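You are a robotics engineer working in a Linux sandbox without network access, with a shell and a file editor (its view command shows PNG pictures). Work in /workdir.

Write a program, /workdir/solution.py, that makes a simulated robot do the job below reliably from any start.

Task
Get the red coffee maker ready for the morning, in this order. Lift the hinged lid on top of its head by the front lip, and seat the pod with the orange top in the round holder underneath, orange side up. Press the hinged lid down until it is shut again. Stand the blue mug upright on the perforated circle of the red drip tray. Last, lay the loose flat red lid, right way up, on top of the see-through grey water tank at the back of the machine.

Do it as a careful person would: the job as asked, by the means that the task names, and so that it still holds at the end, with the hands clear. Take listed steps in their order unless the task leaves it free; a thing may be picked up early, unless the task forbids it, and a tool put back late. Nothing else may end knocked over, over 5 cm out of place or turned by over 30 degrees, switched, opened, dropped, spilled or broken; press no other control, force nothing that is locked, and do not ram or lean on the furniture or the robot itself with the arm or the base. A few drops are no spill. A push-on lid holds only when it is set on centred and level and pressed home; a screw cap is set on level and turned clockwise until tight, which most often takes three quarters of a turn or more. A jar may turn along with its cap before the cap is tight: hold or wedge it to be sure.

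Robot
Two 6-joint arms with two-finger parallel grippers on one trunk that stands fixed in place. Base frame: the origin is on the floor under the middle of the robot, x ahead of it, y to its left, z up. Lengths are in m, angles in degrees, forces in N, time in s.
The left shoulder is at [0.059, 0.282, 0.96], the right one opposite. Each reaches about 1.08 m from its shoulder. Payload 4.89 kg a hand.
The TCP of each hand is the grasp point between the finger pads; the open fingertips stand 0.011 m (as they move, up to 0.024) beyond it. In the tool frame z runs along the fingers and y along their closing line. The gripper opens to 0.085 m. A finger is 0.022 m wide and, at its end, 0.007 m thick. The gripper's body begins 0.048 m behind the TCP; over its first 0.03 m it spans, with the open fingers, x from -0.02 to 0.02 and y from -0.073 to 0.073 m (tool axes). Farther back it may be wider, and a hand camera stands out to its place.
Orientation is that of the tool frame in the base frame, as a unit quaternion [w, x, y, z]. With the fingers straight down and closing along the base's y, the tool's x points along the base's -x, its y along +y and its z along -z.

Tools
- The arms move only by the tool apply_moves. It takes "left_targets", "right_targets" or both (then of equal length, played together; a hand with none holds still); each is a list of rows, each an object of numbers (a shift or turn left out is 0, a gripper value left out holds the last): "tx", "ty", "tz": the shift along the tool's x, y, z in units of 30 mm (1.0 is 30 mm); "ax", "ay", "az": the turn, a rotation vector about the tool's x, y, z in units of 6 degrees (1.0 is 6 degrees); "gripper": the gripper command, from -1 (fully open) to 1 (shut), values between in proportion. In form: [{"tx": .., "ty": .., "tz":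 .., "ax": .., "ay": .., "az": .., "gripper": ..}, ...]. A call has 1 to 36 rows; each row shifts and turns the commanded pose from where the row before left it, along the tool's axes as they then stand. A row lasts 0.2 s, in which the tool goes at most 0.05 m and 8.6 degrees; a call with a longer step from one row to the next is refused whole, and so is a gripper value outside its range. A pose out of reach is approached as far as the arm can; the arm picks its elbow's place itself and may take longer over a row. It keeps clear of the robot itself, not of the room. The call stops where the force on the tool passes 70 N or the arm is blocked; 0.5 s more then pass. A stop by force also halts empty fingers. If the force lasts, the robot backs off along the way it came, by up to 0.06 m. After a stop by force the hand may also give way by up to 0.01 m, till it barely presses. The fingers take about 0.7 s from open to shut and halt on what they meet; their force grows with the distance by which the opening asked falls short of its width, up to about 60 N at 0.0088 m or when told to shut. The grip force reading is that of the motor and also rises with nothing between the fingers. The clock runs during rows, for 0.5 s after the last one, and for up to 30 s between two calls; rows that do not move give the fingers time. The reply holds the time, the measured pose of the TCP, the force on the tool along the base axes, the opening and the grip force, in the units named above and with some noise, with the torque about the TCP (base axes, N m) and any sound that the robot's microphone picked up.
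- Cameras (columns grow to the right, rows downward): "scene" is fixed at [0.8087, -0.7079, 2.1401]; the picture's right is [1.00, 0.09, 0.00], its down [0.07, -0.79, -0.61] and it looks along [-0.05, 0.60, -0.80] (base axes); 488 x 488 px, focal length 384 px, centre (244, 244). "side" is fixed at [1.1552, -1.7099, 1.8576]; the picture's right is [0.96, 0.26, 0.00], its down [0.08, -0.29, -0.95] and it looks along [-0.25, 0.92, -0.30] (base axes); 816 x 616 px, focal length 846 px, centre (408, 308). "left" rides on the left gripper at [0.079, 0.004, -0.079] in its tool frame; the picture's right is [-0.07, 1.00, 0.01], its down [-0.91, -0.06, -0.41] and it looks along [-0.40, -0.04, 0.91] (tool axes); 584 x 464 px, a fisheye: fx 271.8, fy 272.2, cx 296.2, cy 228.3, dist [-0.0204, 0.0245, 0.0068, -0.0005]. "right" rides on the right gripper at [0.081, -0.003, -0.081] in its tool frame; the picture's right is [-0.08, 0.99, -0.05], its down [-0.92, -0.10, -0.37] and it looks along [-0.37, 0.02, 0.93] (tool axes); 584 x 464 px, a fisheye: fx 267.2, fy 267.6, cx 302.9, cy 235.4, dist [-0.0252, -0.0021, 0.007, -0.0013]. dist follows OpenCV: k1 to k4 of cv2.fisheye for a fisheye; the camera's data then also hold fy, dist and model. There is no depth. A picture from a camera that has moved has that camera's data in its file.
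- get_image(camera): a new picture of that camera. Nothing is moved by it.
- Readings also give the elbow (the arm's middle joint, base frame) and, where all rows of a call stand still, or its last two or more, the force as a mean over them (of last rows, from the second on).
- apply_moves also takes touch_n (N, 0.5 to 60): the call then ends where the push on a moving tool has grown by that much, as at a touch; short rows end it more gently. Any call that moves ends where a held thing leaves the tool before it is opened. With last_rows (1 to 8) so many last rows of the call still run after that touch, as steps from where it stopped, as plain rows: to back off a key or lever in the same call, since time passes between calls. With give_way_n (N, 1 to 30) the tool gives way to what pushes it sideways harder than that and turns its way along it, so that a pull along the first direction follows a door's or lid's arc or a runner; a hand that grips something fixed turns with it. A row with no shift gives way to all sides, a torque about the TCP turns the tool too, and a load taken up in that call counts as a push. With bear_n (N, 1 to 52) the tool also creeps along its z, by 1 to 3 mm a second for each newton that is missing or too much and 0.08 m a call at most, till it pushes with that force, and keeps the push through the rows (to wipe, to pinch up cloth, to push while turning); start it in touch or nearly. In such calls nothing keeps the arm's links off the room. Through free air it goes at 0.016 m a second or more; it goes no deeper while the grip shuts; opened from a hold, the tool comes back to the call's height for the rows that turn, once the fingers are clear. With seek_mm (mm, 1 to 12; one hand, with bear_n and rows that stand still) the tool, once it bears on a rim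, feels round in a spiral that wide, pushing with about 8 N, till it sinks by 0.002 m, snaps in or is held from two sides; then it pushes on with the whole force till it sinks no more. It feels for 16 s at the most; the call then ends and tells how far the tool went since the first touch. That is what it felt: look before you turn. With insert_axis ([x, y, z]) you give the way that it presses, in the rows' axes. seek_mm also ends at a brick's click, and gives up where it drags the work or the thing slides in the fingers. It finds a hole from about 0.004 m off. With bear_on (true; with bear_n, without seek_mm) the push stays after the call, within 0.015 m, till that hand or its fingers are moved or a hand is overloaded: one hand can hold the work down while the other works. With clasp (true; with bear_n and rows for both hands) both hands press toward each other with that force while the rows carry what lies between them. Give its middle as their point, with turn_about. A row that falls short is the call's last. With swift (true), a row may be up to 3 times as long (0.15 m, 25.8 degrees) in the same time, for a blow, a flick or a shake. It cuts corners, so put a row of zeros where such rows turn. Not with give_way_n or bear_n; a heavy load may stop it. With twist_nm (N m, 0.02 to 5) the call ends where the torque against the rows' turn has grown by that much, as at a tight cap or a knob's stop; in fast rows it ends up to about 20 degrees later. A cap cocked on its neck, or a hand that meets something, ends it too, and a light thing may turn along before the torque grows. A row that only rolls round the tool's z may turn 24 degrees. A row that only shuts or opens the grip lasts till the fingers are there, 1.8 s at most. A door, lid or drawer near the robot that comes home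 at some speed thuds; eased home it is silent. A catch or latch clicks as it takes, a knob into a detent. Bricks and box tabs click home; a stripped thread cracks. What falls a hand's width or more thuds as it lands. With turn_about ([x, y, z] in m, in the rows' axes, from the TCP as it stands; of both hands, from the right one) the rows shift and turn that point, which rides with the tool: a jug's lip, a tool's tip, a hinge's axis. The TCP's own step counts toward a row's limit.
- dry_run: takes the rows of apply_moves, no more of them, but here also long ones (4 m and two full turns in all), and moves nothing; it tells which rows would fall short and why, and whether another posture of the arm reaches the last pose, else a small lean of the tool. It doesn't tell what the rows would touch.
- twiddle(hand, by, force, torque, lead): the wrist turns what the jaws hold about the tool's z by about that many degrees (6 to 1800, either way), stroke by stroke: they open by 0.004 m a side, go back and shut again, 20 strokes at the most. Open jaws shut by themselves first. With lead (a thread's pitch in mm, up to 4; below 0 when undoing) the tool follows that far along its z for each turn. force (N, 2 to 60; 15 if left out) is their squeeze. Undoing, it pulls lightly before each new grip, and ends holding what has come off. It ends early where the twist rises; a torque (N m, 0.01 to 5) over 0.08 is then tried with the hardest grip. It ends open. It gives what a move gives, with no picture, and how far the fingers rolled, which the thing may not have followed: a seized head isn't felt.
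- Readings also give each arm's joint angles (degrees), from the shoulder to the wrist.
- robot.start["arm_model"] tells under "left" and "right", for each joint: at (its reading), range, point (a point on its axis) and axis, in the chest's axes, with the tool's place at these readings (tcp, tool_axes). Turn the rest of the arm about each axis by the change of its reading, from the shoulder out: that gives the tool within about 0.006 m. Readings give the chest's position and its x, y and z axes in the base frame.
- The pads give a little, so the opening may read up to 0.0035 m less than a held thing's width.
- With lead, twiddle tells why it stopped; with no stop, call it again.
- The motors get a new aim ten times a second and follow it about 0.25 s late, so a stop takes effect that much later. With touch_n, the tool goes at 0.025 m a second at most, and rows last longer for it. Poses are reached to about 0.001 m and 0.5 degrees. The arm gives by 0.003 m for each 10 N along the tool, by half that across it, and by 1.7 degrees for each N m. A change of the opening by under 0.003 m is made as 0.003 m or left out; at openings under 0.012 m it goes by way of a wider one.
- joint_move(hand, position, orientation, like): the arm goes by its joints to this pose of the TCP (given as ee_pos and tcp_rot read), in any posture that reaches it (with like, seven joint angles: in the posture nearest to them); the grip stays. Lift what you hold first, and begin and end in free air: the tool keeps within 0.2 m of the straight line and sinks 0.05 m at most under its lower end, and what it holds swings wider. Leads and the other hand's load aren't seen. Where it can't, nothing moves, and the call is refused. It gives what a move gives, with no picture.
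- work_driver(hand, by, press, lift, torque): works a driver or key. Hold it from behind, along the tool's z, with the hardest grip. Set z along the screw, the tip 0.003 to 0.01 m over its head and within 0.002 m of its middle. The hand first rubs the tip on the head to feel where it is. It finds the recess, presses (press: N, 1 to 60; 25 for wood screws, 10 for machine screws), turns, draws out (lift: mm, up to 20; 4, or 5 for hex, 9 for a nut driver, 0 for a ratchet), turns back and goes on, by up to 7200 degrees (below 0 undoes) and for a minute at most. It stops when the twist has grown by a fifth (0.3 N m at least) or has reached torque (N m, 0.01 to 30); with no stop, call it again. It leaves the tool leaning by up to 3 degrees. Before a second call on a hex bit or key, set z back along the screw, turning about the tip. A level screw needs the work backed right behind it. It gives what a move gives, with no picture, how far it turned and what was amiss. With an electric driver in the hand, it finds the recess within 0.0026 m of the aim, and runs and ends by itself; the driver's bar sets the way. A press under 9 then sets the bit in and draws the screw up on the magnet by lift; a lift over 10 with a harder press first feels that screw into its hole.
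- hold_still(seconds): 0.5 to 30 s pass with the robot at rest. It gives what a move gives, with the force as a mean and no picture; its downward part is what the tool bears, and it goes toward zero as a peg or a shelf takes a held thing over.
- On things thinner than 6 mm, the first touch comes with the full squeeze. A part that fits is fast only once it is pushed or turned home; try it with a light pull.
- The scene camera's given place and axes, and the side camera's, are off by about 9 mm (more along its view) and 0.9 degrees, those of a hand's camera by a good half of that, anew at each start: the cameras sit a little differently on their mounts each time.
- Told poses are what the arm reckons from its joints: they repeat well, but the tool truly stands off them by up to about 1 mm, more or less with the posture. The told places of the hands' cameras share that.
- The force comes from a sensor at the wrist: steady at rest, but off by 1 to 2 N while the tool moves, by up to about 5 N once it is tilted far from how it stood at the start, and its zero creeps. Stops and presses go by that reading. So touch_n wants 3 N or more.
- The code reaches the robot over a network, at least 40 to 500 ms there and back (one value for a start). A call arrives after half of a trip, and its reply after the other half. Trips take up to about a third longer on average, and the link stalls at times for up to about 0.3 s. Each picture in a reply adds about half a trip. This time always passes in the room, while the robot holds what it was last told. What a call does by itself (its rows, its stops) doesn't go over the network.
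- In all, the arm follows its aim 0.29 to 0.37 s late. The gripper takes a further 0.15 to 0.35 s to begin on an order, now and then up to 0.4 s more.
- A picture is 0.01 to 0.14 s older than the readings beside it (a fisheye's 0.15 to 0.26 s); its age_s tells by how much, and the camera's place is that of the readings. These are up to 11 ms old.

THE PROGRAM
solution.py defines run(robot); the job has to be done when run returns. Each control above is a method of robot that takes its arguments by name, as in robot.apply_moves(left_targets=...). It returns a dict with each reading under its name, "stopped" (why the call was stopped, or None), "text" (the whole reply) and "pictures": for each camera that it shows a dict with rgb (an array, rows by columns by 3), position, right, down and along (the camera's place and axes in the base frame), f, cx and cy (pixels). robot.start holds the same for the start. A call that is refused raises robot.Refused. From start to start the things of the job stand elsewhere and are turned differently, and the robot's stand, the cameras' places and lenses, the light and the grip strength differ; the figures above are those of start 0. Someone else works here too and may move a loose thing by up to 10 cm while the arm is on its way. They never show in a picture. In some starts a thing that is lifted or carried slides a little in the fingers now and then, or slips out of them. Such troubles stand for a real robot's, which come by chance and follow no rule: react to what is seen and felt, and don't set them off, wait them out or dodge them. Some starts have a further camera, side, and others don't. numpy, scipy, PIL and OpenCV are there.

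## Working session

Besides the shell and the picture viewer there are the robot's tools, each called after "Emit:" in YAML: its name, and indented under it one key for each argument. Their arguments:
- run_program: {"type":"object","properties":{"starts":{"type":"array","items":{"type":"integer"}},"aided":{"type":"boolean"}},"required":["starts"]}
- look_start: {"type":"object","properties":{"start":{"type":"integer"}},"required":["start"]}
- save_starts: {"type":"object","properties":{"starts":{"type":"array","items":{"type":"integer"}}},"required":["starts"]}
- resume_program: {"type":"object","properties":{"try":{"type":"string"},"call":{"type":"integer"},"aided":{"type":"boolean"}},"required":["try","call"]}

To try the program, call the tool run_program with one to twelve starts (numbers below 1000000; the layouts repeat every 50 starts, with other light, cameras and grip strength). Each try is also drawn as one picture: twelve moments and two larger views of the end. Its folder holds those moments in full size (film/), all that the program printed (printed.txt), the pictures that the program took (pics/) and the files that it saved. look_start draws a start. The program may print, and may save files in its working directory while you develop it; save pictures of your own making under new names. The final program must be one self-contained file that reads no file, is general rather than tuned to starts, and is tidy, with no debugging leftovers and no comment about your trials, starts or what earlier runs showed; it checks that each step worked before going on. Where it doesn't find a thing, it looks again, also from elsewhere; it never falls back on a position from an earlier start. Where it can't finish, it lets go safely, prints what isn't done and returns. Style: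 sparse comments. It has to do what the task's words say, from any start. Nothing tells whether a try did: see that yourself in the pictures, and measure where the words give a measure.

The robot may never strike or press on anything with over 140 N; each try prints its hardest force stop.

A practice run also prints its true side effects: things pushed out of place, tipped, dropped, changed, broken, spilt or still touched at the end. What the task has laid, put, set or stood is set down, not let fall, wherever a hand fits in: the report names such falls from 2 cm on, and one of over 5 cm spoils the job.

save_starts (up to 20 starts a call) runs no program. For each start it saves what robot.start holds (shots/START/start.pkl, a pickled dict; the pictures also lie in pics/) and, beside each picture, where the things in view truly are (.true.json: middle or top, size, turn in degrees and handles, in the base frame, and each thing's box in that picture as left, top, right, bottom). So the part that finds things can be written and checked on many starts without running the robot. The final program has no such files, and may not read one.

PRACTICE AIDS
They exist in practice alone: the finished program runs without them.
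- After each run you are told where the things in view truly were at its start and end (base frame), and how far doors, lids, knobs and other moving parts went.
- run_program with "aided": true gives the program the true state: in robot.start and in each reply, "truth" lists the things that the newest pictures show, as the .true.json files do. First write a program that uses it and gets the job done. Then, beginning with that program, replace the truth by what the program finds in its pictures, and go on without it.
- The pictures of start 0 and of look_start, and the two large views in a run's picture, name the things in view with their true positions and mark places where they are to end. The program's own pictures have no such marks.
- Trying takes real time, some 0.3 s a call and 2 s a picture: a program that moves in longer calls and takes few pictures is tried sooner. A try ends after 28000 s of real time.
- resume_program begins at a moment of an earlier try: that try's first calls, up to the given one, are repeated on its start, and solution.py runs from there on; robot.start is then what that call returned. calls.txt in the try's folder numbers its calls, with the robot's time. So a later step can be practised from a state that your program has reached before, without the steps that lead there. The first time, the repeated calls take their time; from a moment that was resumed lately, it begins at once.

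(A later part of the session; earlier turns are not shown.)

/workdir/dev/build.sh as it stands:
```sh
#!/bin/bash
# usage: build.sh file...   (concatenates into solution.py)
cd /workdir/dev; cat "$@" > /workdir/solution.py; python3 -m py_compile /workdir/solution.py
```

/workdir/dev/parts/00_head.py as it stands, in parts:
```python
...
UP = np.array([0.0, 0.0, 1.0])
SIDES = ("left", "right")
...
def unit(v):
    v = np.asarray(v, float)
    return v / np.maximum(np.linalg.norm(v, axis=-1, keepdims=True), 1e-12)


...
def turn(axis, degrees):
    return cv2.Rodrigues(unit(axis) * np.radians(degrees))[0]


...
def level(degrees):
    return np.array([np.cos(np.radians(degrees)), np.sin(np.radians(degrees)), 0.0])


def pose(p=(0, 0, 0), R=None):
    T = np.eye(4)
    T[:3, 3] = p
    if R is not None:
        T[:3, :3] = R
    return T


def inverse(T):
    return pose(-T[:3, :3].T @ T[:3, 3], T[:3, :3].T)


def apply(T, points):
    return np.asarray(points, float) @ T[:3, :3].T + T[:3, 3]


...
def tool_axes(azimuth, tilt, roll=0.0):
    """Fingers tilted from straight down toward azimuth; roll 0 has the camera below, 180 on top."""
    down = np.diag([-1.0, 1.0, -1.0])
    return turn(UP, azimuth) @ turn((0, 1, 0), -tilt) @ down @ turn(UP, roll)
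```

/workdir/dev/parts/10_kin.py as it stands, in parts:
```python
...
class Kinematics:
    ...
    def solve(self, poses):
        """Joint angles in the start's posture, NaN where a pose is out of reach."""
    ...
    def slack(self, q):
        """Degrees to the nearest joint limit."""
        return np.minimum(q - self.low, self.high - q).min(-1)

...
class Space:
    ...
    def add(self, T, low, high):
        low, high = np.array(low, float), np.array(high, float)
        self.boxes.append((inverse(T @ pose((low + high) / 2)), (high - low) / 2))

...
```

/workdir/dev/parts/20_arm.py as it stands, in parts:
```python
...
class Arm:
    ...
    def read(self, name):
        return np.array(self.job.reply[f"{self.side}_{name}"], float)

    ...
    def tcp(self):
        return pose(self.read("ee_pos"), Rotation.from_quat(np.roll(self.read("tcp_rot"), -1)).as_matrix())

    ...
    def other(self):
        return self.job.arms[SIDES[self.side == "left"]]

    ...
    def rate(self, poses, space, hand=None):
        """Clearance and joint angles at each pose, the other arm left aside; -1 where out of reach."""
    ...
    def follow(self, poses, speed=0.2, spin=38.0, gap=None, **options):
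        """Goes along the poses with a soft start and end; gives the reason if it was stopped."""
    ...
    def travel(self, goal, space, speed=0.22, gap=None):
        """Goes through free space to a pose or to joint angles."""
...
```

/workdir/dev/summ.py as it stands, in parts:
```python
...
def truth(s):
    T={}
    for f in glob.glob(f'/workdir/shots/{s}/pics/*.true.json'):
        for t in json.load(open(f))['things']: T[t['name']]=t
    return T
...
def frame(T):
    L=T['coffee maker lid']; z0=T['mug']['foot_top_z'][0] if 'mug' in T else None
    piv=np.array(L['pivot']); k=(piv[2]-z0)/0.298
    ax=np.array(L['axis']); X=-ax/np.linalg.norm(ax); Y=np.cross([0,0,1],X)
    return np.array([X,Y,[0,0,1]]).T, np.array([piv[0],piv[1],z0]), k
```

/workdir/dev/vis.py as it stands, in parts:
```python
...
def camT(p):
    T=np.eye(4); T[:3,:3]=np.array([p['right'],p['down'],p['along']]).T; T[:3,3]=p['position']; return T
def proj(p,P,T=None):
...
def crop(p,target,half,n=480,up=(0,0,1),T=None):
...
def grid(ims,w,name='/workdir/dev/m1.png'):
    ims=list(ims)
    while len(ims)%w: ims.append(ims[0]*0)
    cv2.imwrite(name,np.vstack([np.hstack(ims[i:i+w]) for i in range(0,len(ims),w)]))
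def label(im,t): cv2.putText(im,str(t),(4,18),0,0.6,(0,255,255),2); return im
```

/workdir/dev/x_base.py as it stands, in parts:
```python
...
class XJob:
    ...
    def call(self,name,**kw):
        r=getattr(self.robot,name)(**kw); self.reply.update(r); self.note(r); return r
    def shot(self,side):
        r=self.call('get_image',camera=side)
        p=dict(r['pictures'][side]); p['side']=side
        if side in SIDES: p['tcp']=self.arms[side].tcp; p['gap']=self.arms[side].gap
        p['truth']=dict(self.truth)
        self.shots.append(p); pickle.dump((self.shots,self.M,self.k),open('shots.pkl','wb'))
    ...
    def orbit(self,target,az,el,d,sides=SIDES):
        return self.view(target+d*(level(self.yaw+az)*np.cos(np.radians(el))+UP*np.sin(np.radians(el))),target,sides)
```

View /workdir/dev/m1.png

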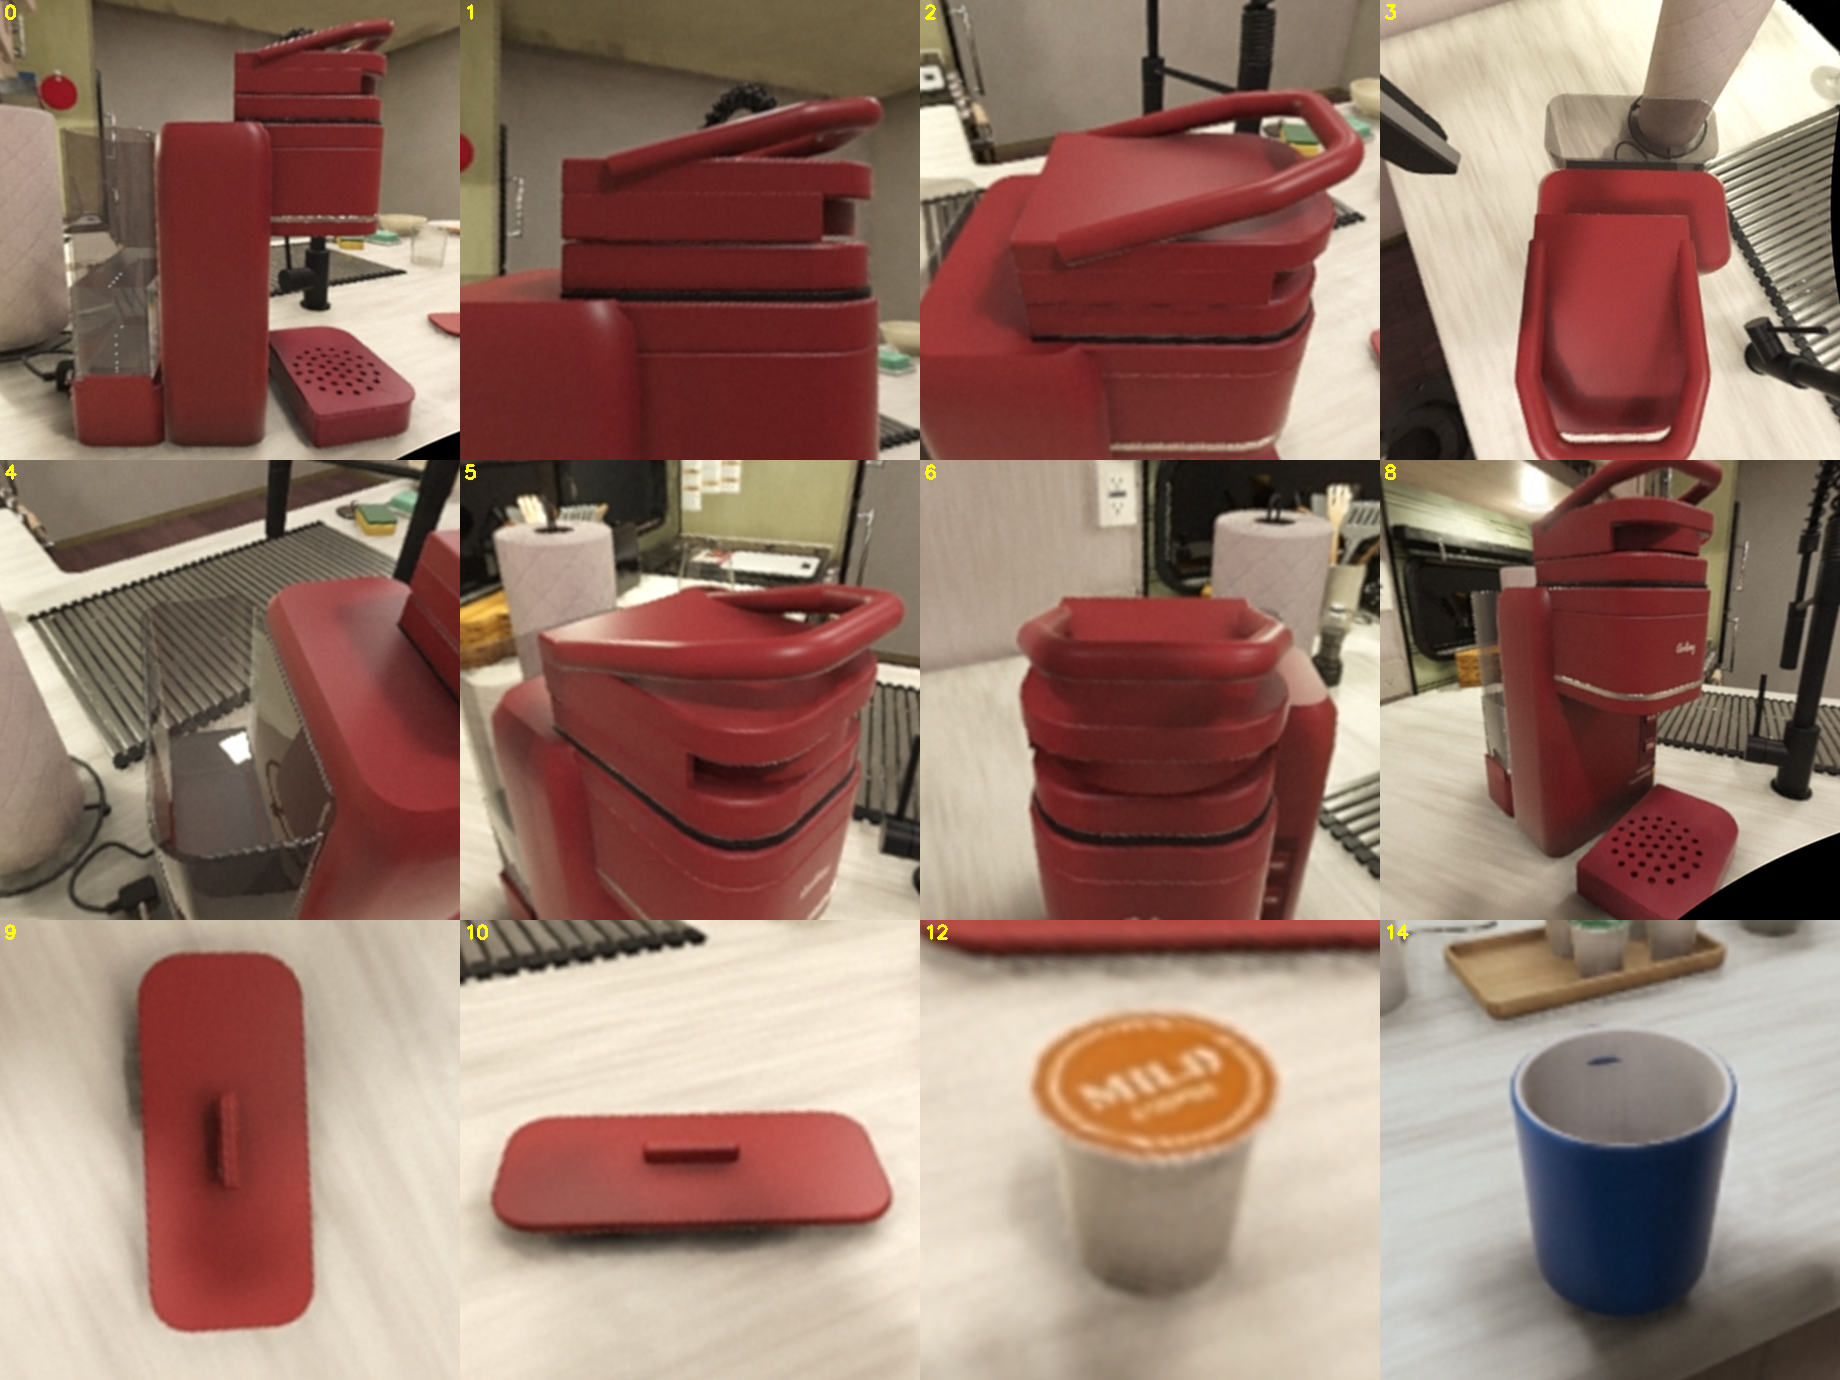

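```bash
cd /workdir/dev; cat > parts/30_vision.py <<'E'

# ---------------------------------------------------------------- pictures and outlines

class View:
    """A picture with its camera's model; mount is the shared correction of that camera's told pose."""

    def __init__(self, name, picture, mount, tcp=None, gap=None):
        self.name, self.mount, self.tcp, self.gap = name, mount, tcp, gap
        self.rgb = np.asarray(picture["rgb"], np.float32)
        axes = np.array([picture["right"], picture["down"], picture["along"]]).T
        self.told = pose(picture["position"], Rotation.from_matrix(axes).as_matrix())
        self.focal = np.array([picture["f"], picture.get("fy", picture["f"])])
        self.centre = np.array([picture["cx"], picture["cy"]]) - 0.5
        self.dist = np.array(picture["dist"]) if picture.get("model") == "fisheye" else None
        self.size = np.array(self.rgb.shape[1::-1])
        self.rgb = self.rgb * self.white_balance()
        self.masks = {}

    def white_balance(self):
        pixels = self.rgb[::3, ::3].reshape(-1, 3)
        pale = pixels[(pixels.min(1) > 0.62 * pixels.max(1)) & (pixels.max(1) > 40) & (pixels.max(1) < 250)]
        if len(pale) < 200:
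            return np.ones(3, np.float32)
        white = np.median(pale[pale.sum(1) >= np.percentile(pale.sum(1), 60)], 0)
        return (white.mean() / white * np.clip(190 / white.mean(), 0.7, 2.0)).astype(np.float32)

    def camera(self, mount=None):
        mount = self.mount if mount is None else mount
        return self.told @ pose(mount[:3], cv2.Rodrigues(np.radians(mount[3:]))[0])

    def bend(self, angle):
        return angle * np.polyval([*self.dist[::-1], 1.0], angle * angle)

    def project(self, points, mount=None):
        c = apply(inverse(self.camera(mount)), points)
        if self.dist is None:
            scale = 1 / np.maximum(c[..., 2], 1e-3)
        else:
            r = np.hypot(c[..., 0], c[..., 1]) + 1e-12
            scale = self.bend(np.minimum(np.arctan2(r, c[..., 2]), 1.5)) / r
        return c[..., :2] * scale[..., None] * self.focal + self.centre

    def rays(self, pixels):
        xy = (np.asarray(pixels, float) - self.centre) / self.focal
        if self.dist is not None:
            r = np.linalg.norm(xy, axis=-1, keepdims=True) + 1e-12
            angles = np.linspace(0, 1.45, 300)
            xy = xy / r * np.tan(np.interp(r, self.bend(angles), angles))
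        return unit(np.concatenate([xy, np.ones_like(xy[..., :1])], -1)) @ self.camera()[:3, :3].T

    def on_plane(self, pixels, height):
        eye, rays = self.camera()[:3, 3], self.rays(pixels)
        return eye + rays * ((height - eye[2]) / np.minimum(rays[..., 2:], -1e-3))

    def inside(self, pixels, border=4):
        ok = ((pixels >= border) & (pixels < self.size - 1 - border)).all(-1)
        if self.dist is not None:
            ok &= np.linalg.norm(pixels - self.centre, axis=-1) < self.size[0] / 2 - 12 - border
        return ok

    def sample(self, image, pixels):
        flat = np.asarray(pixels, np.float32).reshape(-1, pixels.shape[-2], 2)
        values = cv2.remap(image, flat[..., 0], flat[..., 1], cv2.INTER_LINEAR, borderMode=cv2.BORDER_REPLICATE)
        return values.reshape(pixels.shape[:-1] + image.shape[2:])

    def mask(self, colour):
        if colour not in self.masks:
            if colour == "hand":
                found = self.hand_cover()
            else:
                found = COLOURS[colour](*np.moveaxis(cv2.GaussianBlur(self.rgb, (0, 0), 0.7), 2, 0))
            self.masks[colour] = found.astype(np.float32)
        return self.masks[colour]

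    def hand_cover(self):
        if self.tcp is None:
            return np.zeros(self.size[::-1], bool)
        return cv2.dilate(self.paint(placed(self.tcp, finger_cover(self.gap))), np.ones((9, 9), np.uint8)) > 0

    def hulls(self, parts):
        """For each convex part, the indices of the corners that make its outline."""
        eye = self.camera()[:3, 3]
        out = []
        for part in parts:
            rays = unit(part - eye)
            z = unit(rays.min(0) + rays.max(0))
            x = unit(np.cross(z, (0.3, 0.5, 0.1)))
            flat = rays @ np.array([x, np.cross(z, x)]).T / np.maximum(rays @ z, 0.02)[:, None]
            out.append(cv2.convexHull((flat * 1000).astype(np.float32), returnPoints=False)[:, 0])
        return out

    def paint(self, parts):
        image = np.zeros(self.size[::-1], np.uint8)
        for part, hull in zip(parts, self.hulls(parts)):
            t = np.linspace(0, 1, 1 if self.dist is None else 5, endpoint=False)[:, None]
            ring = part[hull][:, None] * (1 - t) + part[np.roll(hull, -1)][:, None] * t
            pixels = np.clip(self.project(ring.reshape(-1, 3)), -3000, 3000)
            cv2.fillPoly(image, [np.round(pixels * 8).astype(np.int32)], 1, shift=3)
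        return image

    def outline(self, parts, spacing=3.0):
        """Points on the parts' joint outline, as (corner, next corner, share), with pixels and outward normals."""
        eye, corners = self.camera()[:3, 3], np.vstack(parts)
        firsts = np.cumsum([0] + [len(part) for part in parts])
        rings = [hull + first for hull, first in zip(self.hulls(parts), firsts)]
        a, b = np.concatenate(rings), np.concatenate([np.roll(ring, -1) for ring in rings])
        owner = np.repeat(np.arange(len(rings)), [len(ring) for ring in rings])
        inward = unit(np.cross(corners[a] - eye, corners[b] - eye))
        lengths = np.linalg.norm(unit(corners[a] - eye) - unit(corners[b] - eye), axis=1) * self.focal[0] + 1e-9
        marks = np.concatenate([[0], np.cumsum(lengths)])
        at = np.arange(spacing / 2, marks[-1], spacing)
        edge = np.searchsorted(marks, at) - 1
        share = ((at - marks[edge]) / lengths[edge])[:, None]
        points = corners[a[edge]] * (1 - share) + corners[b[edge]] * share
        beyond = unit(points - eye) - inward[edge] * 0.7 / self.focal[0]
        depth = np.minimum.reduceat(beyond @ inward.T, np.searchsorted(owner, np.arange(len(rings))), axis=1)
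        pixels = self.project(points)
        along = unit(self.project(points + 1e-4 * unit(corners[b[edge]] - corners[a[edge]])) - pixels)
        normals = np.stack([along[:, 1], -along[:, 0]], 1)
        keep = (depth.max(1) < 0) & self.inside(pixels)
        return a[edge][keep], b[edge][keep], share[keep], pixels[keep], normals[keep]

    def match(self, parts, colour, reach):
        """Pairs outline points with the nearest place where the colour ends."""
        a, b, share, pixels, normals = self.outline(parts, 3.0 if self.tcp is not None else 2.0)
        if len(a) and colour != "black":
            free = self.sample(self.mask("hand"), pixels) < 0.5
            a, b, share, pixels, normals = (v[free] for v in (a, b, share, pixels, normals))
        if not len(a):
            return a, b, share, pixels, normals, 0
        steps = np.arange(-reach - 1, reach + 1.1, 0.5)
        on = self.sample(self.mask(colour), pixels[:, None] + steps[:, None] * normals[:, None]) > 0.5
        ends = on[:, :-5] & on[:, 2:-3] & ~on[:, 3:-2] & ~on[:, 5:]
        offsets = np.where(ends, steps[2:-3] + 0.25, 1e3)
        offset = offsets[np.arange(len(a)), np.abs(offsets).argmin(1)]
        good = offset < 1e2
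        rough = pixels + np.where(good, offset, 0)[:, None] * normals
        # The edge lies where the pixel is half the inner colour, half the outer.
        steps = np.arange(-3.5, 3.1, 0.5)
        profile = self.sample(self.rgb, rough[:, None] + steps[:, None] * normals[:, None])
        inner, outer = profile[:, :2].mean(1), profile[:, -2:].mean(1)
        contrast = ((inner - outer) ** 2).sum(1)
        mix = ((profile - outer[:, None]) * (inner - outer)[:, None]).sum(2) / (contrast[:, None] + 1)
        fine = steps[0] - 0.25 + 0.5 * np.clip(2 * mix - 0.5, 0, 1).sum(1)
        good &= (contrast > 25 ** 2) & (np.abs(fine + 0.25) < 2) & self.inside(rough)
        if colour != "black":
            good &= self.sample(self.mask("hand"), rough) < 0.5
        found = rough + fine[:, None] * normals
        return a[good], b[good], share[good], found[good], normals[good], len(a)


COLOURS = {
    "red": lambda r, g, b: (r > 1.42 * g + 6) & (r > 1.15 * b) & (g - b < 0.27 * (r - b)),
    "orange": lambda r, g, b: (r > 1.7 * b + 12) & (g - b > 0.25 * (r - b)) & (g - b < 0.8 * (r - b)),
    "blue": lambda r, g, b: (b > 1.35 * r + 8) & (b > 1.13 * g + 3),
    "black": lambda r, g, b: np.maximum(np.maximum(r, g), b) < 105,
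}
MOUNT_SPREAD = {True: np.array([0.004] * 3 + [0.4] * 3), False: np.array([0.007, 0.007, 0.012] + [0.7] * 3)}


class Fit:
    """Fits a shape's numbers to its outline in some views, and on request those cameras' mounts too.

    Each term is (view, colour, shape), where shape maps the numbers to convex parts in the base frame.
    """

    def __init__(self, terms, guess, spread, reaches=(12, 8, 5, 3, 3), cameras=()):
        guess, n = np.array(guess, float), len(guess)
        views = {view.name: view for view, _, _ in terms if view.name in cameras}
        slots = {name: slice(n + 6 * i, n + 6 * i + 6) for i, name in enumerate(views)}
        prior = np.concatenate([guess, np.zeros(6 * len(views))])
        spread = np.concatenate([spread] + [MOUNT_SPREAD[name in SIDES] for name in views])
        x = (np.concatenate([guess] + [view.mount for view in views.values()]) - prior) / spread

        def mount_of(view, values):
            return values[slots[view.name]] if view.name in slots else view.mount

        def errors(x):
            values, corners, out = prior + x * spread, {}, []
            for (view, _, shape), (a, b, share, found, normals, _) in zip(terms, matches):
                if shape not in corners:
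                    corners[shape] = np.vstack(shape(values[:n]))
                points = corners[shape][a] * (1 - share) + corners[shape][b] * share
                out.append(((view.project(points, mount_of(view, values)) - found) * normals).sum(1))
            return np.concatenate(out)

        for reach in reaches:
            matches = [view.match(shape((prior + x * spread)[:n]), colour, reach) for view, colour, shape in terms]
            error = errors(x)
            slope = np.stack([(errors(x + 1e-3 * e) - error) / 1e-3 for e in np.eye(len(x))], 1)
            step = np.zeros(len(x))
            for scale in np.array([1.0, 0.6, 0.4, 0.25, 0.25]) * reach:
                weight = 1 / (1 + ((error + slope @ step) / scale) ** 2) ** 2 / max(reach / 2, 1.5) ** 2
                normal = slope.T @ (slope * weight[:, None]) + np.eye(len(x))
                step = -np.linalg.solve(normal, slope.T @ (weight * error) + x)
            x = x + step
            for name, view in views.items():
                view.mount[:] = (prior + x * spread)[slots[name]]
        self.error = errors(x)
        self.values = (prior + x * spread)[:n]
        self.doubt = (np.sqrt(np.diag(np.linalg.inv(normal))) * spread)[:n]
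        self.count = int((np.abs(self.error) < 1.5).sum())
        self.share = self.count / max(sum(m[-1] for m in matches), 1)


def placed(T, parts, scale=1.0):
    return [apply(T, part * scale) for part in parts]


def slab(x0, x1, y0, y1, levels, front, back):
    """A rounded rectangle (corner radii at low and high y) at each (height, inset)."""
    points = []
    for z, inset in levels:
        for quarter, (x, y, r) in enumerate(((x1, y1, back), (x0, y1, back), (x0, y0, front), (x1, y0, front))):
            angles = np.radians(90 * quarter + np.linspace(0, 90, 7 if r else 1))
            sx, sy = (1, -1, -1, 1)[quarter], (1, 1, -1, -1)[quarter]
            r = max(r, inset)
            points.append(np.stack([x - sx * r + (r - inset) * np.cos(angles),
                                    y - sy * r + (r - inset) * np.sin(angles), z + 0 * angles], 1))
    return np.vstack(points)


CIRCLE = np.array([level(a) for a in range(0, 360, 10)])
BALL = np.array([level(a) * np.cos(e) + UP * np.sin(e) for e in np.radians(np.arange(-80, 81, 20))
                 for a in range(0, 360, 24)])


def lathe(*levels):
    return np.vstack([CIRCLE * radius + UP * z for z, radius in levels])


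def block(low, high):
    return np.array([(x, y, z) for x in (low[0], high[0]) for y in (low[1], high[1]) for z in (low[2], high[2])])


def finger_cover(gap):
    """What the gripper may hide in its own camera, in the tool frame."""
    half = gap / 2
    finger = [block((-0.0115, half, -0.03), (0.0115, half + 0.008, tip_reach(gap))),
              np.vstack([block((-0.014, half + 0.004, -0.012), (0.014, half + 0.014, tip_reach(gap) - 0.025)),
                         block((-0.021, 0.3 * half, -0.07), (0.021, 0.052 + 0.55 * half, -0.036))])]
    return finger + [part * (1, -1, 1) for part in finger] + [block((-0.035, -0.04, -0.08), (0.035, 0.04, -0.052))]


def tip_reach(gap):
    """How far the fingertips stand beyond the TCP."""
    return np.sqrt(0.0572 ** 2 - (gap / 2 - 0.0052) ** 2) - 0.0327

E
cat > fitmodel.py <<'E'
import sys; sys.path.insert(0,'/workdir/dev')
import vis,pickle
exec(open('/workdir/dev/parts/00_head.py').read()+open('/workdir/dev/parts/30_vision.py').read())
P=dict(bx0=-0.0646,bx1=0.1075,by0=-0.033,by1=0.062,bz=0.27,br=0.018,be=0.006,hx=0.053,hy=-0.1274,hz0=0.19,hz1=0.27,hr=0.035,cx=0.051,cy=-0.125,cy1=0.0,cr=0.035,lz0=0.315,lz1=0.329,
 ax=0.049,ay=-0.02,az=0.326,mx=0.051,my=-0.098,mz=0.346,fx=0.032,fy=-0.124,fz=0.3507,rr=0.0065,sx0=-0.06,sx1=0.103,sy1=0.138,sz=0.057,sr=0.015)
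def model(v):
    p=type('p',(),dict(zip(P,v)))
    e=p.be
    parts=[slab(p.bx0,p.bx1,p.by0,p.by1,[(0,e),(0.3*e,0.3*e),(e,0),(p.bz-e,0),(p.bz-0.3*e,0.3*e),(p.bz,e)],p.br,p.br),
      slab(-p.hx,p.hx,p.hy,-0.02,[(p.hz0,0),(p.hz1,0)],p.hr,0),
      slab(-p.cx,p.cx,p.cy,p.cy1,[(0.27,0),(0.2966,0)],p.cr,0),
      slab(-p.cx,p.cx,-0.1,p.cy1,[(0.2966,0),(p.lz0,0)],0,0),
      slab(-p.cx,p.cx,p.cy,p.cy1,[(p.lz0,0),(p.lz1,0)],p.cr,0),
      slab(p.sx0,p.sx1,0.064,p.sy1,[(0,0),(p.sz,0)],p.sr,p.sr)]
    b=np.array([(p.ax,p.ay,p.az),(p.mx,p.my,p.mz),(p.fx,p.fy,p.fz)]); b=np.vstack([b,b[::-1]*(-1,1,1)])
    return parts+[np.vstack([u+BALL*p.rr,w+BALL*p.rr]) for u,w in zip(b,b[1:])]
def draw(v,parts,colour,reach=3,z=2):
    im=cv2.resize(np.clip(v.rgb,0,255).astype('u1')[:,:,::-1],None,fx=z,fy=z,interpolation=cv2.INTER_CUBIC)
    for p in v.outline(parts)[3]: cv2.circle(im,tuple(np.round((p+.5)*z-.5).astype(int)),1,(0,255,0),-1)
    for p in v.match(parts,colour,reach)[3]: im[tuple(np.round((p[::-1]+.5)*z-.5).astype(int))]=(255,255,0)
    c,_=cv2.findContours(cv2.resize(v.mask('hand').astype('u1'),None,fx=z,fy=z),0,1); cv2.drawContours(im,c,-1,(255,0,255),1)
    return im
if __name__=='__main__':
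    S,M,k=pickle.load(open('/workdir/runs/004_start13/shots.pkl','rb'))
    m=np.zeros(6); V=[View('left',p,m,p['tcp'],p['gap']) for p in S[:9]]
    v0=np.array(list(P.values()))
    sh=lambda v:placed(M,model(v),k)
    f=Fit([(v,'red',sh) for v in V],v0,v0*0+1e-4,(14,10,6),cameras=['left']); print(m,f.share)
    f=Fit([(v,'red',sh) for v in V],v0,v0*0+3e-3,(8,6,4,3,3,2),cameras=['left']); print(m,f.share,np.median(np.abs(f.error)))
    print({a:round(float(b),4) for a,b in zip(P,f.values)})
    vis.grid([draw(V[i],sh(f.values),'red',z=1.5) for i in (0,2,3,5)],2)
E
time python3 fitmodel.py
```

```text
[ 0.001   0.002   0.001  -0.0694  0.2561 -0.9842] 0.32608695652173914
[ 0.0033 -0.0022  0.0039 -0.6228 -0.1089 -0.4143] 0.561524500907441 0.4282754080626295
{'bx0': -0.0643, 'bx1': 0.1064, 'by0': -0.0307, 'by1': 0.0618, 'bz': 0.2742, 'br': 0.018, 'be': 0.0087, 'hx': 0.0526, 'hy': -0.1271, 'hz0': 0.1857, 'hz1': 0.2699, 'hr': 0.0347, 'cx': 0.0492, 'cy': -0.1244, 'cy1': 0.0004, 'cr': 0.0329, 'lz0': 0.3138, 'lz1': 0.3264, 'ax': 0.0478, 'ay': -0.0207, 'az': 0.322, 'mx': 0.0442, 'my': -0.0944, 'mz': 0.3426, 'fx': 0.0284, 'fy': -0.1239, 'fz': 0.35, 'rr': 0.006, 'sx0': -0.0649, 'sx1': 0.103, 'sy1': 0.1381, 'sz': 0.057, 'sr': 0.0145}
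real	0m1.693s
user	0m2.631s
sys	0m0.196s
```

View /workdir/dev/m1.png

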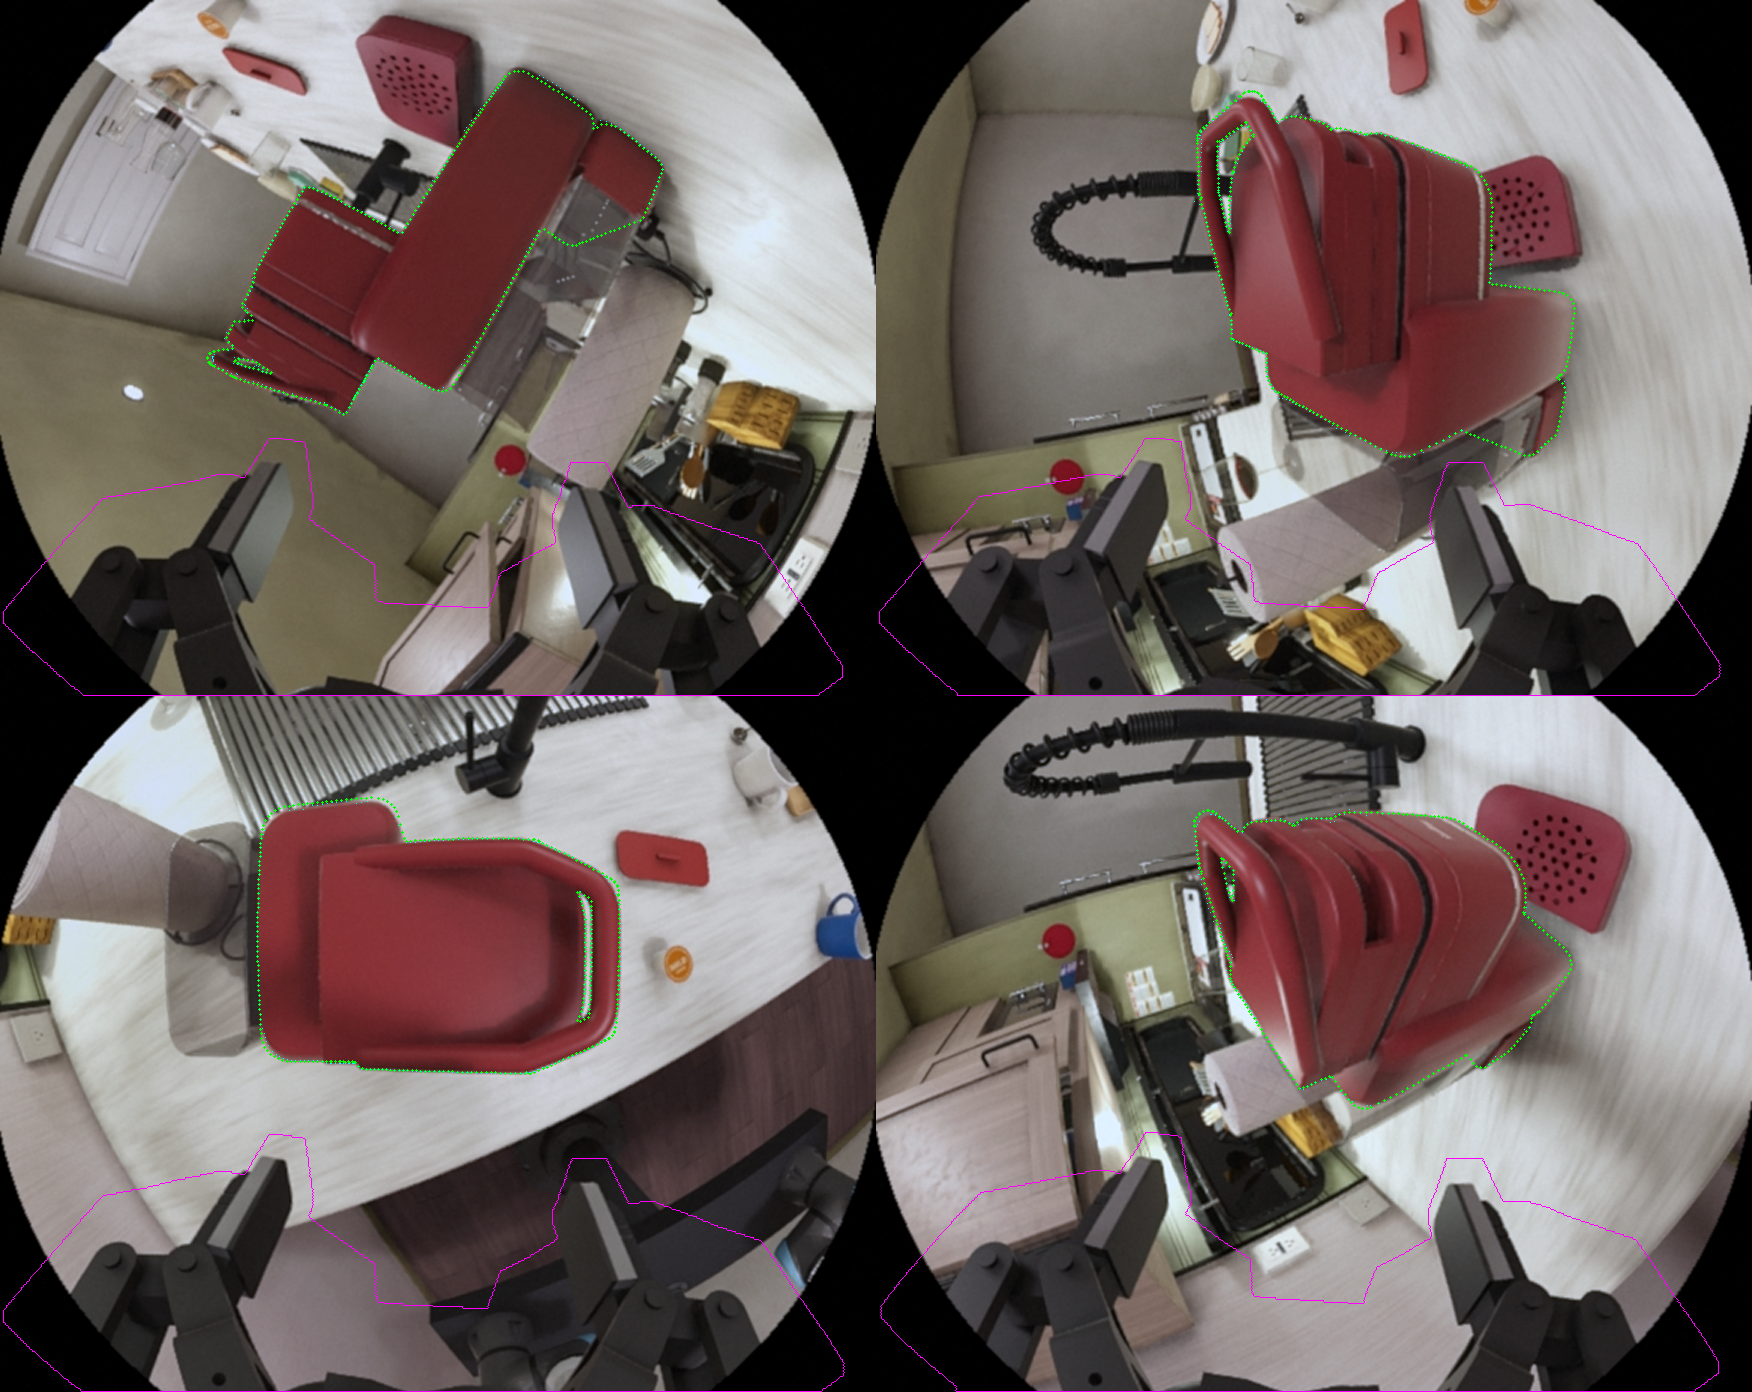

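```bash
cd /workdir/dev; cat > x2.py <<'E'

def run(robot):
    j=XJob(robot); k=j.k; M=j.M
    W=lambda *v: apply(M,np.array(v)*k)
    head=W(0,-0.05,0.3); mid=W(0.02,0,0.18); tank=W(0.02,0.1,0.27)
    side=min(SIDES,key=lambda s:np.linalg.norm(j.arms[s].kin.base-head)); arm=j.arms[side]
    import io,contextlib
    quiet=lambda: contextlib.redirect_stdout(io.StringIO())
    arm.other.travel(np.array([-10,-25,95,70,90,0.]),j.space)
    with quiet():
      for a in [(mid,180,10,0.36),(tank,160,15,0.2),(head,180,75,0.22),(tank,170,55,0.2),(head,-135,20,0.24),(head,-90,25,0.24),(mid,-100,15,0.36),(mid,-60,25,0.36)]:
        j.orbit(*a,sides=[side])
    H=lambda a: M@pose(UP*0.298*k,turn((-1,0,0),a))@pose(-UP*0.298*k)
    best=None
    for al in range(20,75,5):
      for roll in (90,-90):
        R=tool_axes(al,90,roll); G=pose(np.array([-0.026,-0.1235,0.339])*k+UP*0.011+R[:,2]*(0.014-tip_reach(0.022)),R)
        back=pose((0,0,-0.05))
        Ts=[H(0)@G@back]+[H(a)@G for a in range(0,81,10)]+[H(80)@G@back]
        c,q=arm.rate(Ts,j.room)
        if c.min()<0.02 or np.abs(np.diff(q,axis=0)).max()>60: continue
        sc=min(arm.kin.slack(q).min(),15)-0.2*abs(al-45)
        if best is None or sc>best[0]: best=(sc,al,roll,G)
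    print(best[:3]); G=best[3]
    arm.travel(H(0)@G@back,j.space,gap=0.022); j.shot(side)
    print(arm.follow([H(0)@G],0.05,touch_n=6)); j.shot(side)
    def log(a):
        j.call('hold_still',seconds=0.5); j.call('get_image',camera='scene')
        print(a,j.truth['coffee maker lid']['now'],'F',np.round(H(a)[:3,:3].T@arm.force,1),'e',np.round(H(a)[:3,:3].T@(arm.tcp[:3,3]-(H(a)@G)[:3,3])*1000,1),arm.gap)
    log(0); last=0
    for a in (3,8,20,50,70,80):
        st=arm.follow([H(b)@G for b in np.linspace(last,a,6)[1:]],0.06,20); last=a
        if st: print(st)
        log(a)
    arm.follow([H(79)@G,H(79)@G@back],0.05); log(79)
    j.space.add(H(80),np.array([-0.05,-0.13,0.28])*k,np.array([0.05,0,0.356])*k)
    hold=W(0,-0.076,0.28)
    with quiet():
      for a in [(head,180,10,0.27),(hold,-160,55,0.2),(hold,-120,70,0.19),(hold,-90,45,0.2),(head,-110,10,0.25)]:
        j.orbit(*a,sides=[side])
    now=j.truth['coffee maker lid']['now']; print('now',now,len(j.shots))
    arm.travel(H(now-1)@G@back,j.space); print(arm.follow([H(now-1)@G],0.05,touch_n=6)); last=now-1
    for a in (60,30,10,4,0,-2,-3,-4):
        st=arm.follow([H(b)@G for b in np.linspace(last,a,6)[1:]],0.06,20); last=a
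        if st: print(st)
        if 'sound' in j.reply['text'] or 'click' in j.reply['text']: print([l for l in j.reply['text'].split('\n') if 'sound' in l or 'click' in l])
        log(a)
    arm.follow([H(0)@G,H(0)@G@back],0.05); log(0)
E
./build.sh parts/00_head.py parts/10_kin.py parts/20_arm.py parts/30_vision.py x_base.py x2.py
```

```text
(no output)
```

Emit:
run_program:
  starts: [2,12]
  aided: true

```text
start 2: the program ran to its end; ended at 103 s after 79 calls; force stops 0; side effects: none; picture: runs/005_start2/film.png
truly, at the start (base frame, m): coffee maker lid middle [0.813, 0.37, 1.11], turned to -0.0 degrees (shut 0.0, open 80.0); mild coffee pod middle [0.715, 0.119, 0.838], turned -123.0 degrees; pod holder top [0.808, 0.355, 1.052], turned -19.0 degrees; mug middle [0.778, -0.162, 0.86], turned -70.0 degrees; drip tray top [0.797, 0.34, 0.848], turned -31.0 degrees; water tank lid middle [0.853, 0.061, 0.828], turned 180.0 degrees; coffee maker water tank middle [0.879, 0.504, 0.967], turned 161.0 degrees
truly, at the end (base frame, m): coffee maker lid middle [0.838, 0.402, 1.131], turned to 25.3 degrees (shut 0.0, open 80.0); mild coffee pod middle [0.715, 0.119, 0.838], turned -123.0 degrees; pod holder top [0.828, 0.374, 1.052], turned -19.0 degrees; mug middle [0.778, -0.162, 0.86], turned -70.0 degrees; drip tray top [0.797, 0.338, 0.848], turned -30.0 degrees; water tank lid middle [0.853, 0.061, 0.828], turned 180.0 degrees; coffee maker water tank middle [0.901, 0.522, 0.967], turned 160.0 degrees; eight ounce brew button middle [0.907, 0.387, 0.966], slid to -0.0 (shut 0.0, open 0.002); pod coffee maker middle [0.872, 0.44, 0.953], turned -19.0 degrees; six ounce brew button middle [0.907, 0.387, 0.936],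 slid to -0.0 (shut 0.0, open 0.002); coffee maker power button middle [0.907, 0.387, 0.901], slid to -0.0 (shut 0.0, open 0.002); coffee maker drip tray middle [0.813, 0.326, 0.833], turned -30.0 degrees; tap lever middle [1.01, 0.267, 0.872], turned to 0.0 degrees (shut 0.0, open 55.0); tap spout middle [1.108, 0.227, 1.128], turned to 0.0 degrees (shut 0.0, open -60.0)
truly, parts that move: coffee maker lid turns from 0 (shut) to 80 (open) degrees: -0 at the start, -0 to 74.4 on the way, 25.3 at the end; eight ounce brew button slides from 0 (shut) to 2 (open) mm: -0 at the start, -0 to -0 on the way, -0 at the end; six ounce brew button slides from 0 (shut) to 2 (open) mm: -0 at the start, -0 to -0 on the way, -0 at the end; coffee maker power button slides from 0 (shut) to 2 (open) mm: -0 at the start, -0 to -0 on the way, -0 at the end; tap spout turns from 0 (shut) to -60 (open) degrees: 0 at the start, 0 to 0 on the way, 0 at the end; tap lever turns from 0 (shut) to 55 (open) degrees: 0 at the start, 0 to 0 on the way, 0 at the end
(15.0, 45, 90)
stopped in row 6 (left hand): the force on the tool changed by as much as was asked; the commanded pose now lies on the row's line, as far along as the tool got
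0 -0.0 F [ 1.7  0.3 -2.2] e [-6.8 -8.  -0.1] 0.022
3 0.0 F [ -3.2 -10.5  -2.6] e [-2.2 -4.   0.3] 0.022
8 6.8 F [ 1.3  1.4 -5.3] e [1.9 3.9 1. ] 0.0225
20 16.7 F [ 1.7  0.6 -2.8] e [ 0.4  0.2 -0.7] 0.022
50 45.0 F [ 1.   2.3 -2.1] e [-0.   0.1 -0.6] 0.022
70 64.8 F [ 0.2 -3.2 -0. ] e [-1.  -1.7  0.9] 0.022
80 74.4 F [-1.5 -7.6 -0. ] e [-1.4 -3.7  0.4] 0.022
79 73.2 F [0.6 1.6 0.5] e [-33.  -29.9  -0.9] 0.022
now 73.2 13
stopped in row 5 (left hand): the force on the tool changed by as much as was asked; the commanded pose now lies on the row's line, as far along as the tool got
60 65.1 F [ -8.7 -13.6   6.6] e [-4.8 -9.1  2.5] 0.0227
30 26.4 F [-2.2 -5.6  0.7] e [ 2.3  2.1 -5.8] 0.0205
10 25.3 F [ 1.6  0.8 -1.3] e [ 1.5  2.7 -2.2] 0.0232
4 25.3 F [ 2.   0.9 -1.6] e [-0.2  0.5 -0.5] 0.0232
0 25.3 F [ 2.1 -0.  -1.6] e [ 0.8 -0.   0.6] 0.0232
-2 25.3 F [ 1.8  0.6 -1.9] e [-0.3  0.1 -0.4] 0.0232
-3 25.3 F [ 1.7  0.1 -1.9] e [ 0.5 -0.8  0.3] 0.0232
-4 25.3 F [ 1.4  0.1 -1.7] e [-0.6 -0.  -0.4] 0.0232
0 25.3 F [ 2.1  0.7 -2.3] e [-35.1 -34.7   0.3] 0.0232

start 12: the program crashed; ended at 25 s after 13 calls; force stops 0; side effects: none; picture: runs/005_start12/film.png
truly, at the start (base frame, m): coffee maker lid middle [0.755, -0.405, 1.331], turned to -0.0 degrees (shut 0.0, open 80.0); mild coffee pod middle [0.517, -0.451, 1.037], turned -134.0 degrees; pod holder top [0.739, -0.411, 1.269], turned -68.0 degrees; mug middle [0.272, -0.825, 1.068], turned 33.0 degrees; drip tray top [0.707, -0.416, 1.053], turned -58.0 degrees; water tank lid middle [0.537, -0.64, 1.026], turned 110.0 degrees; coffee maker water tank middle [0.911, -0.365, 1.177], turned 112.0 degrees; mug middle [0.382, -0.921, 1.064], turned 107.0 degrees; decaf coffee pod middle [0.227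, -1.049, 1.043], turned -11.0 degrees; pod tray middle [0.245, -1.072, 1.025], turned -51.0 degrees; dark coffee pod middle [0.189, -1.092, 1.043], turned -43.0 degrees; decaf coffee pod middle [0.264, -1.095, 1.043], turned 109.0 degrees; dark coffee pod middle [0.232, -1.132, 1.043], turned 77.0 degrees
truly, at the end (base frame, m): coffee maker lid middle [0.755, -0.405, 1.331], turned to -0.0 degrees (shut 0.0, open 80.0); mild coffee pod middle [0.517, -0.451, 1.037], turned -134.0 degrees; mug middle [0.272, -0.825, 1.068], turned 33.0 degrees; drip tray top [0.707, -0.416, 1.053], turned -58.0 degrees; water tank lid middle [0.537, -0.64, 1.026], turned 110.0 degrees; coffee maker water tank middle [0.911, -0.365, 1.177], turned 112.0 degrees; eight ounce brew button middle [0.807, -0.466, 1.175], slid to -0.0 (shut 0.0, open 0.002); tap spout middle [0.846, -0.748, 1.35], turned to 0.0 degrees (shut 0.0, open -60.0); six ounce brew button middle [0.807, -0.466, 1.142], slid to -0.0 (shut 0.0, open 0.002); coffee maker power button middle [0.807, -0.466, 1.105], slid to -0.0 (shut 0.0, open 0.002); pod coffee maker middle [0.824, -0.4, 1.161], turned -68.0 degrees; tap lever middle [0.809, -0.639, 1.074], turned to 0.0 degrees (shut 0.0, open 55.0); coffee maker drip tray middle [0.715, -0.435, 1.034], turned -58.0 degrees
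truly, parts that move: coffee maker lid turns from 0 (shut) to 80 (open) degrees: -0 at the start, -0 to -0 on the way, -0 at the end; eight ounce brew button slides from 0 (shut) to 2 (open) mm: -0 at the start, -0 to -0 on the way, -0 at the end; six ounce brew button slides from 0 (shut) to 2 (open) mm: -0 at the start, -0 to -0 on the way, -0 at the end; coffee maker power button slides from 0 (shut) to 2 (open) mm: -0 at the start, -0 to -0 on the way, -0 at the end; tap spout turns from 0 (shut) to -60 (open) degrees: 0 at the start, 0 to 0 on the way, 0 at the end; tap lever turns from 0 (shut) to 55 (open) degrees: 0 at the start, 0 to 0 on the way, 0 at the end
Traceback (most recent call last):
  File "solution.py", line 698, in run
    print(best[:3]); G=best[3]
          ~~~~^^^^
TypeError: 'NoneType' object is not subscriptable
```

```bash
cd /workdir; python3 - <<'E'
import sys; sys.path.insert(0,'dev')
from vis import *
S,M,k=pickle.load(open('runs/005_start2/shots.pkl','rb'))
W=lambda v:M[:3,:3]@np.array(v)*k+M[:3,3]
print(len(S),[round(p['gap'],3) for p in S])
ims=[]
for i in (6,7):
    T=S[i]['tcp']; ims.append(label(crop(S[i],T[:3,3]+T[:3,2]*0.025,0.06,460)[0],i))
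for i in range(8,len(S)):
    ims.append(label(crop(S[i],W([0.01,-.03,.33 if i in(8,12) else .29]),0.14 if i in (8,12) else 0.1,460)[0],i))
grid(ims,4)
E
```

```text
13 [0.085, 0.085, 0.085, 0.085, 0.085, 0.085, 0.085, 0.022, 0.022, 0.022, 0.022, 0.022, 0.022]
```

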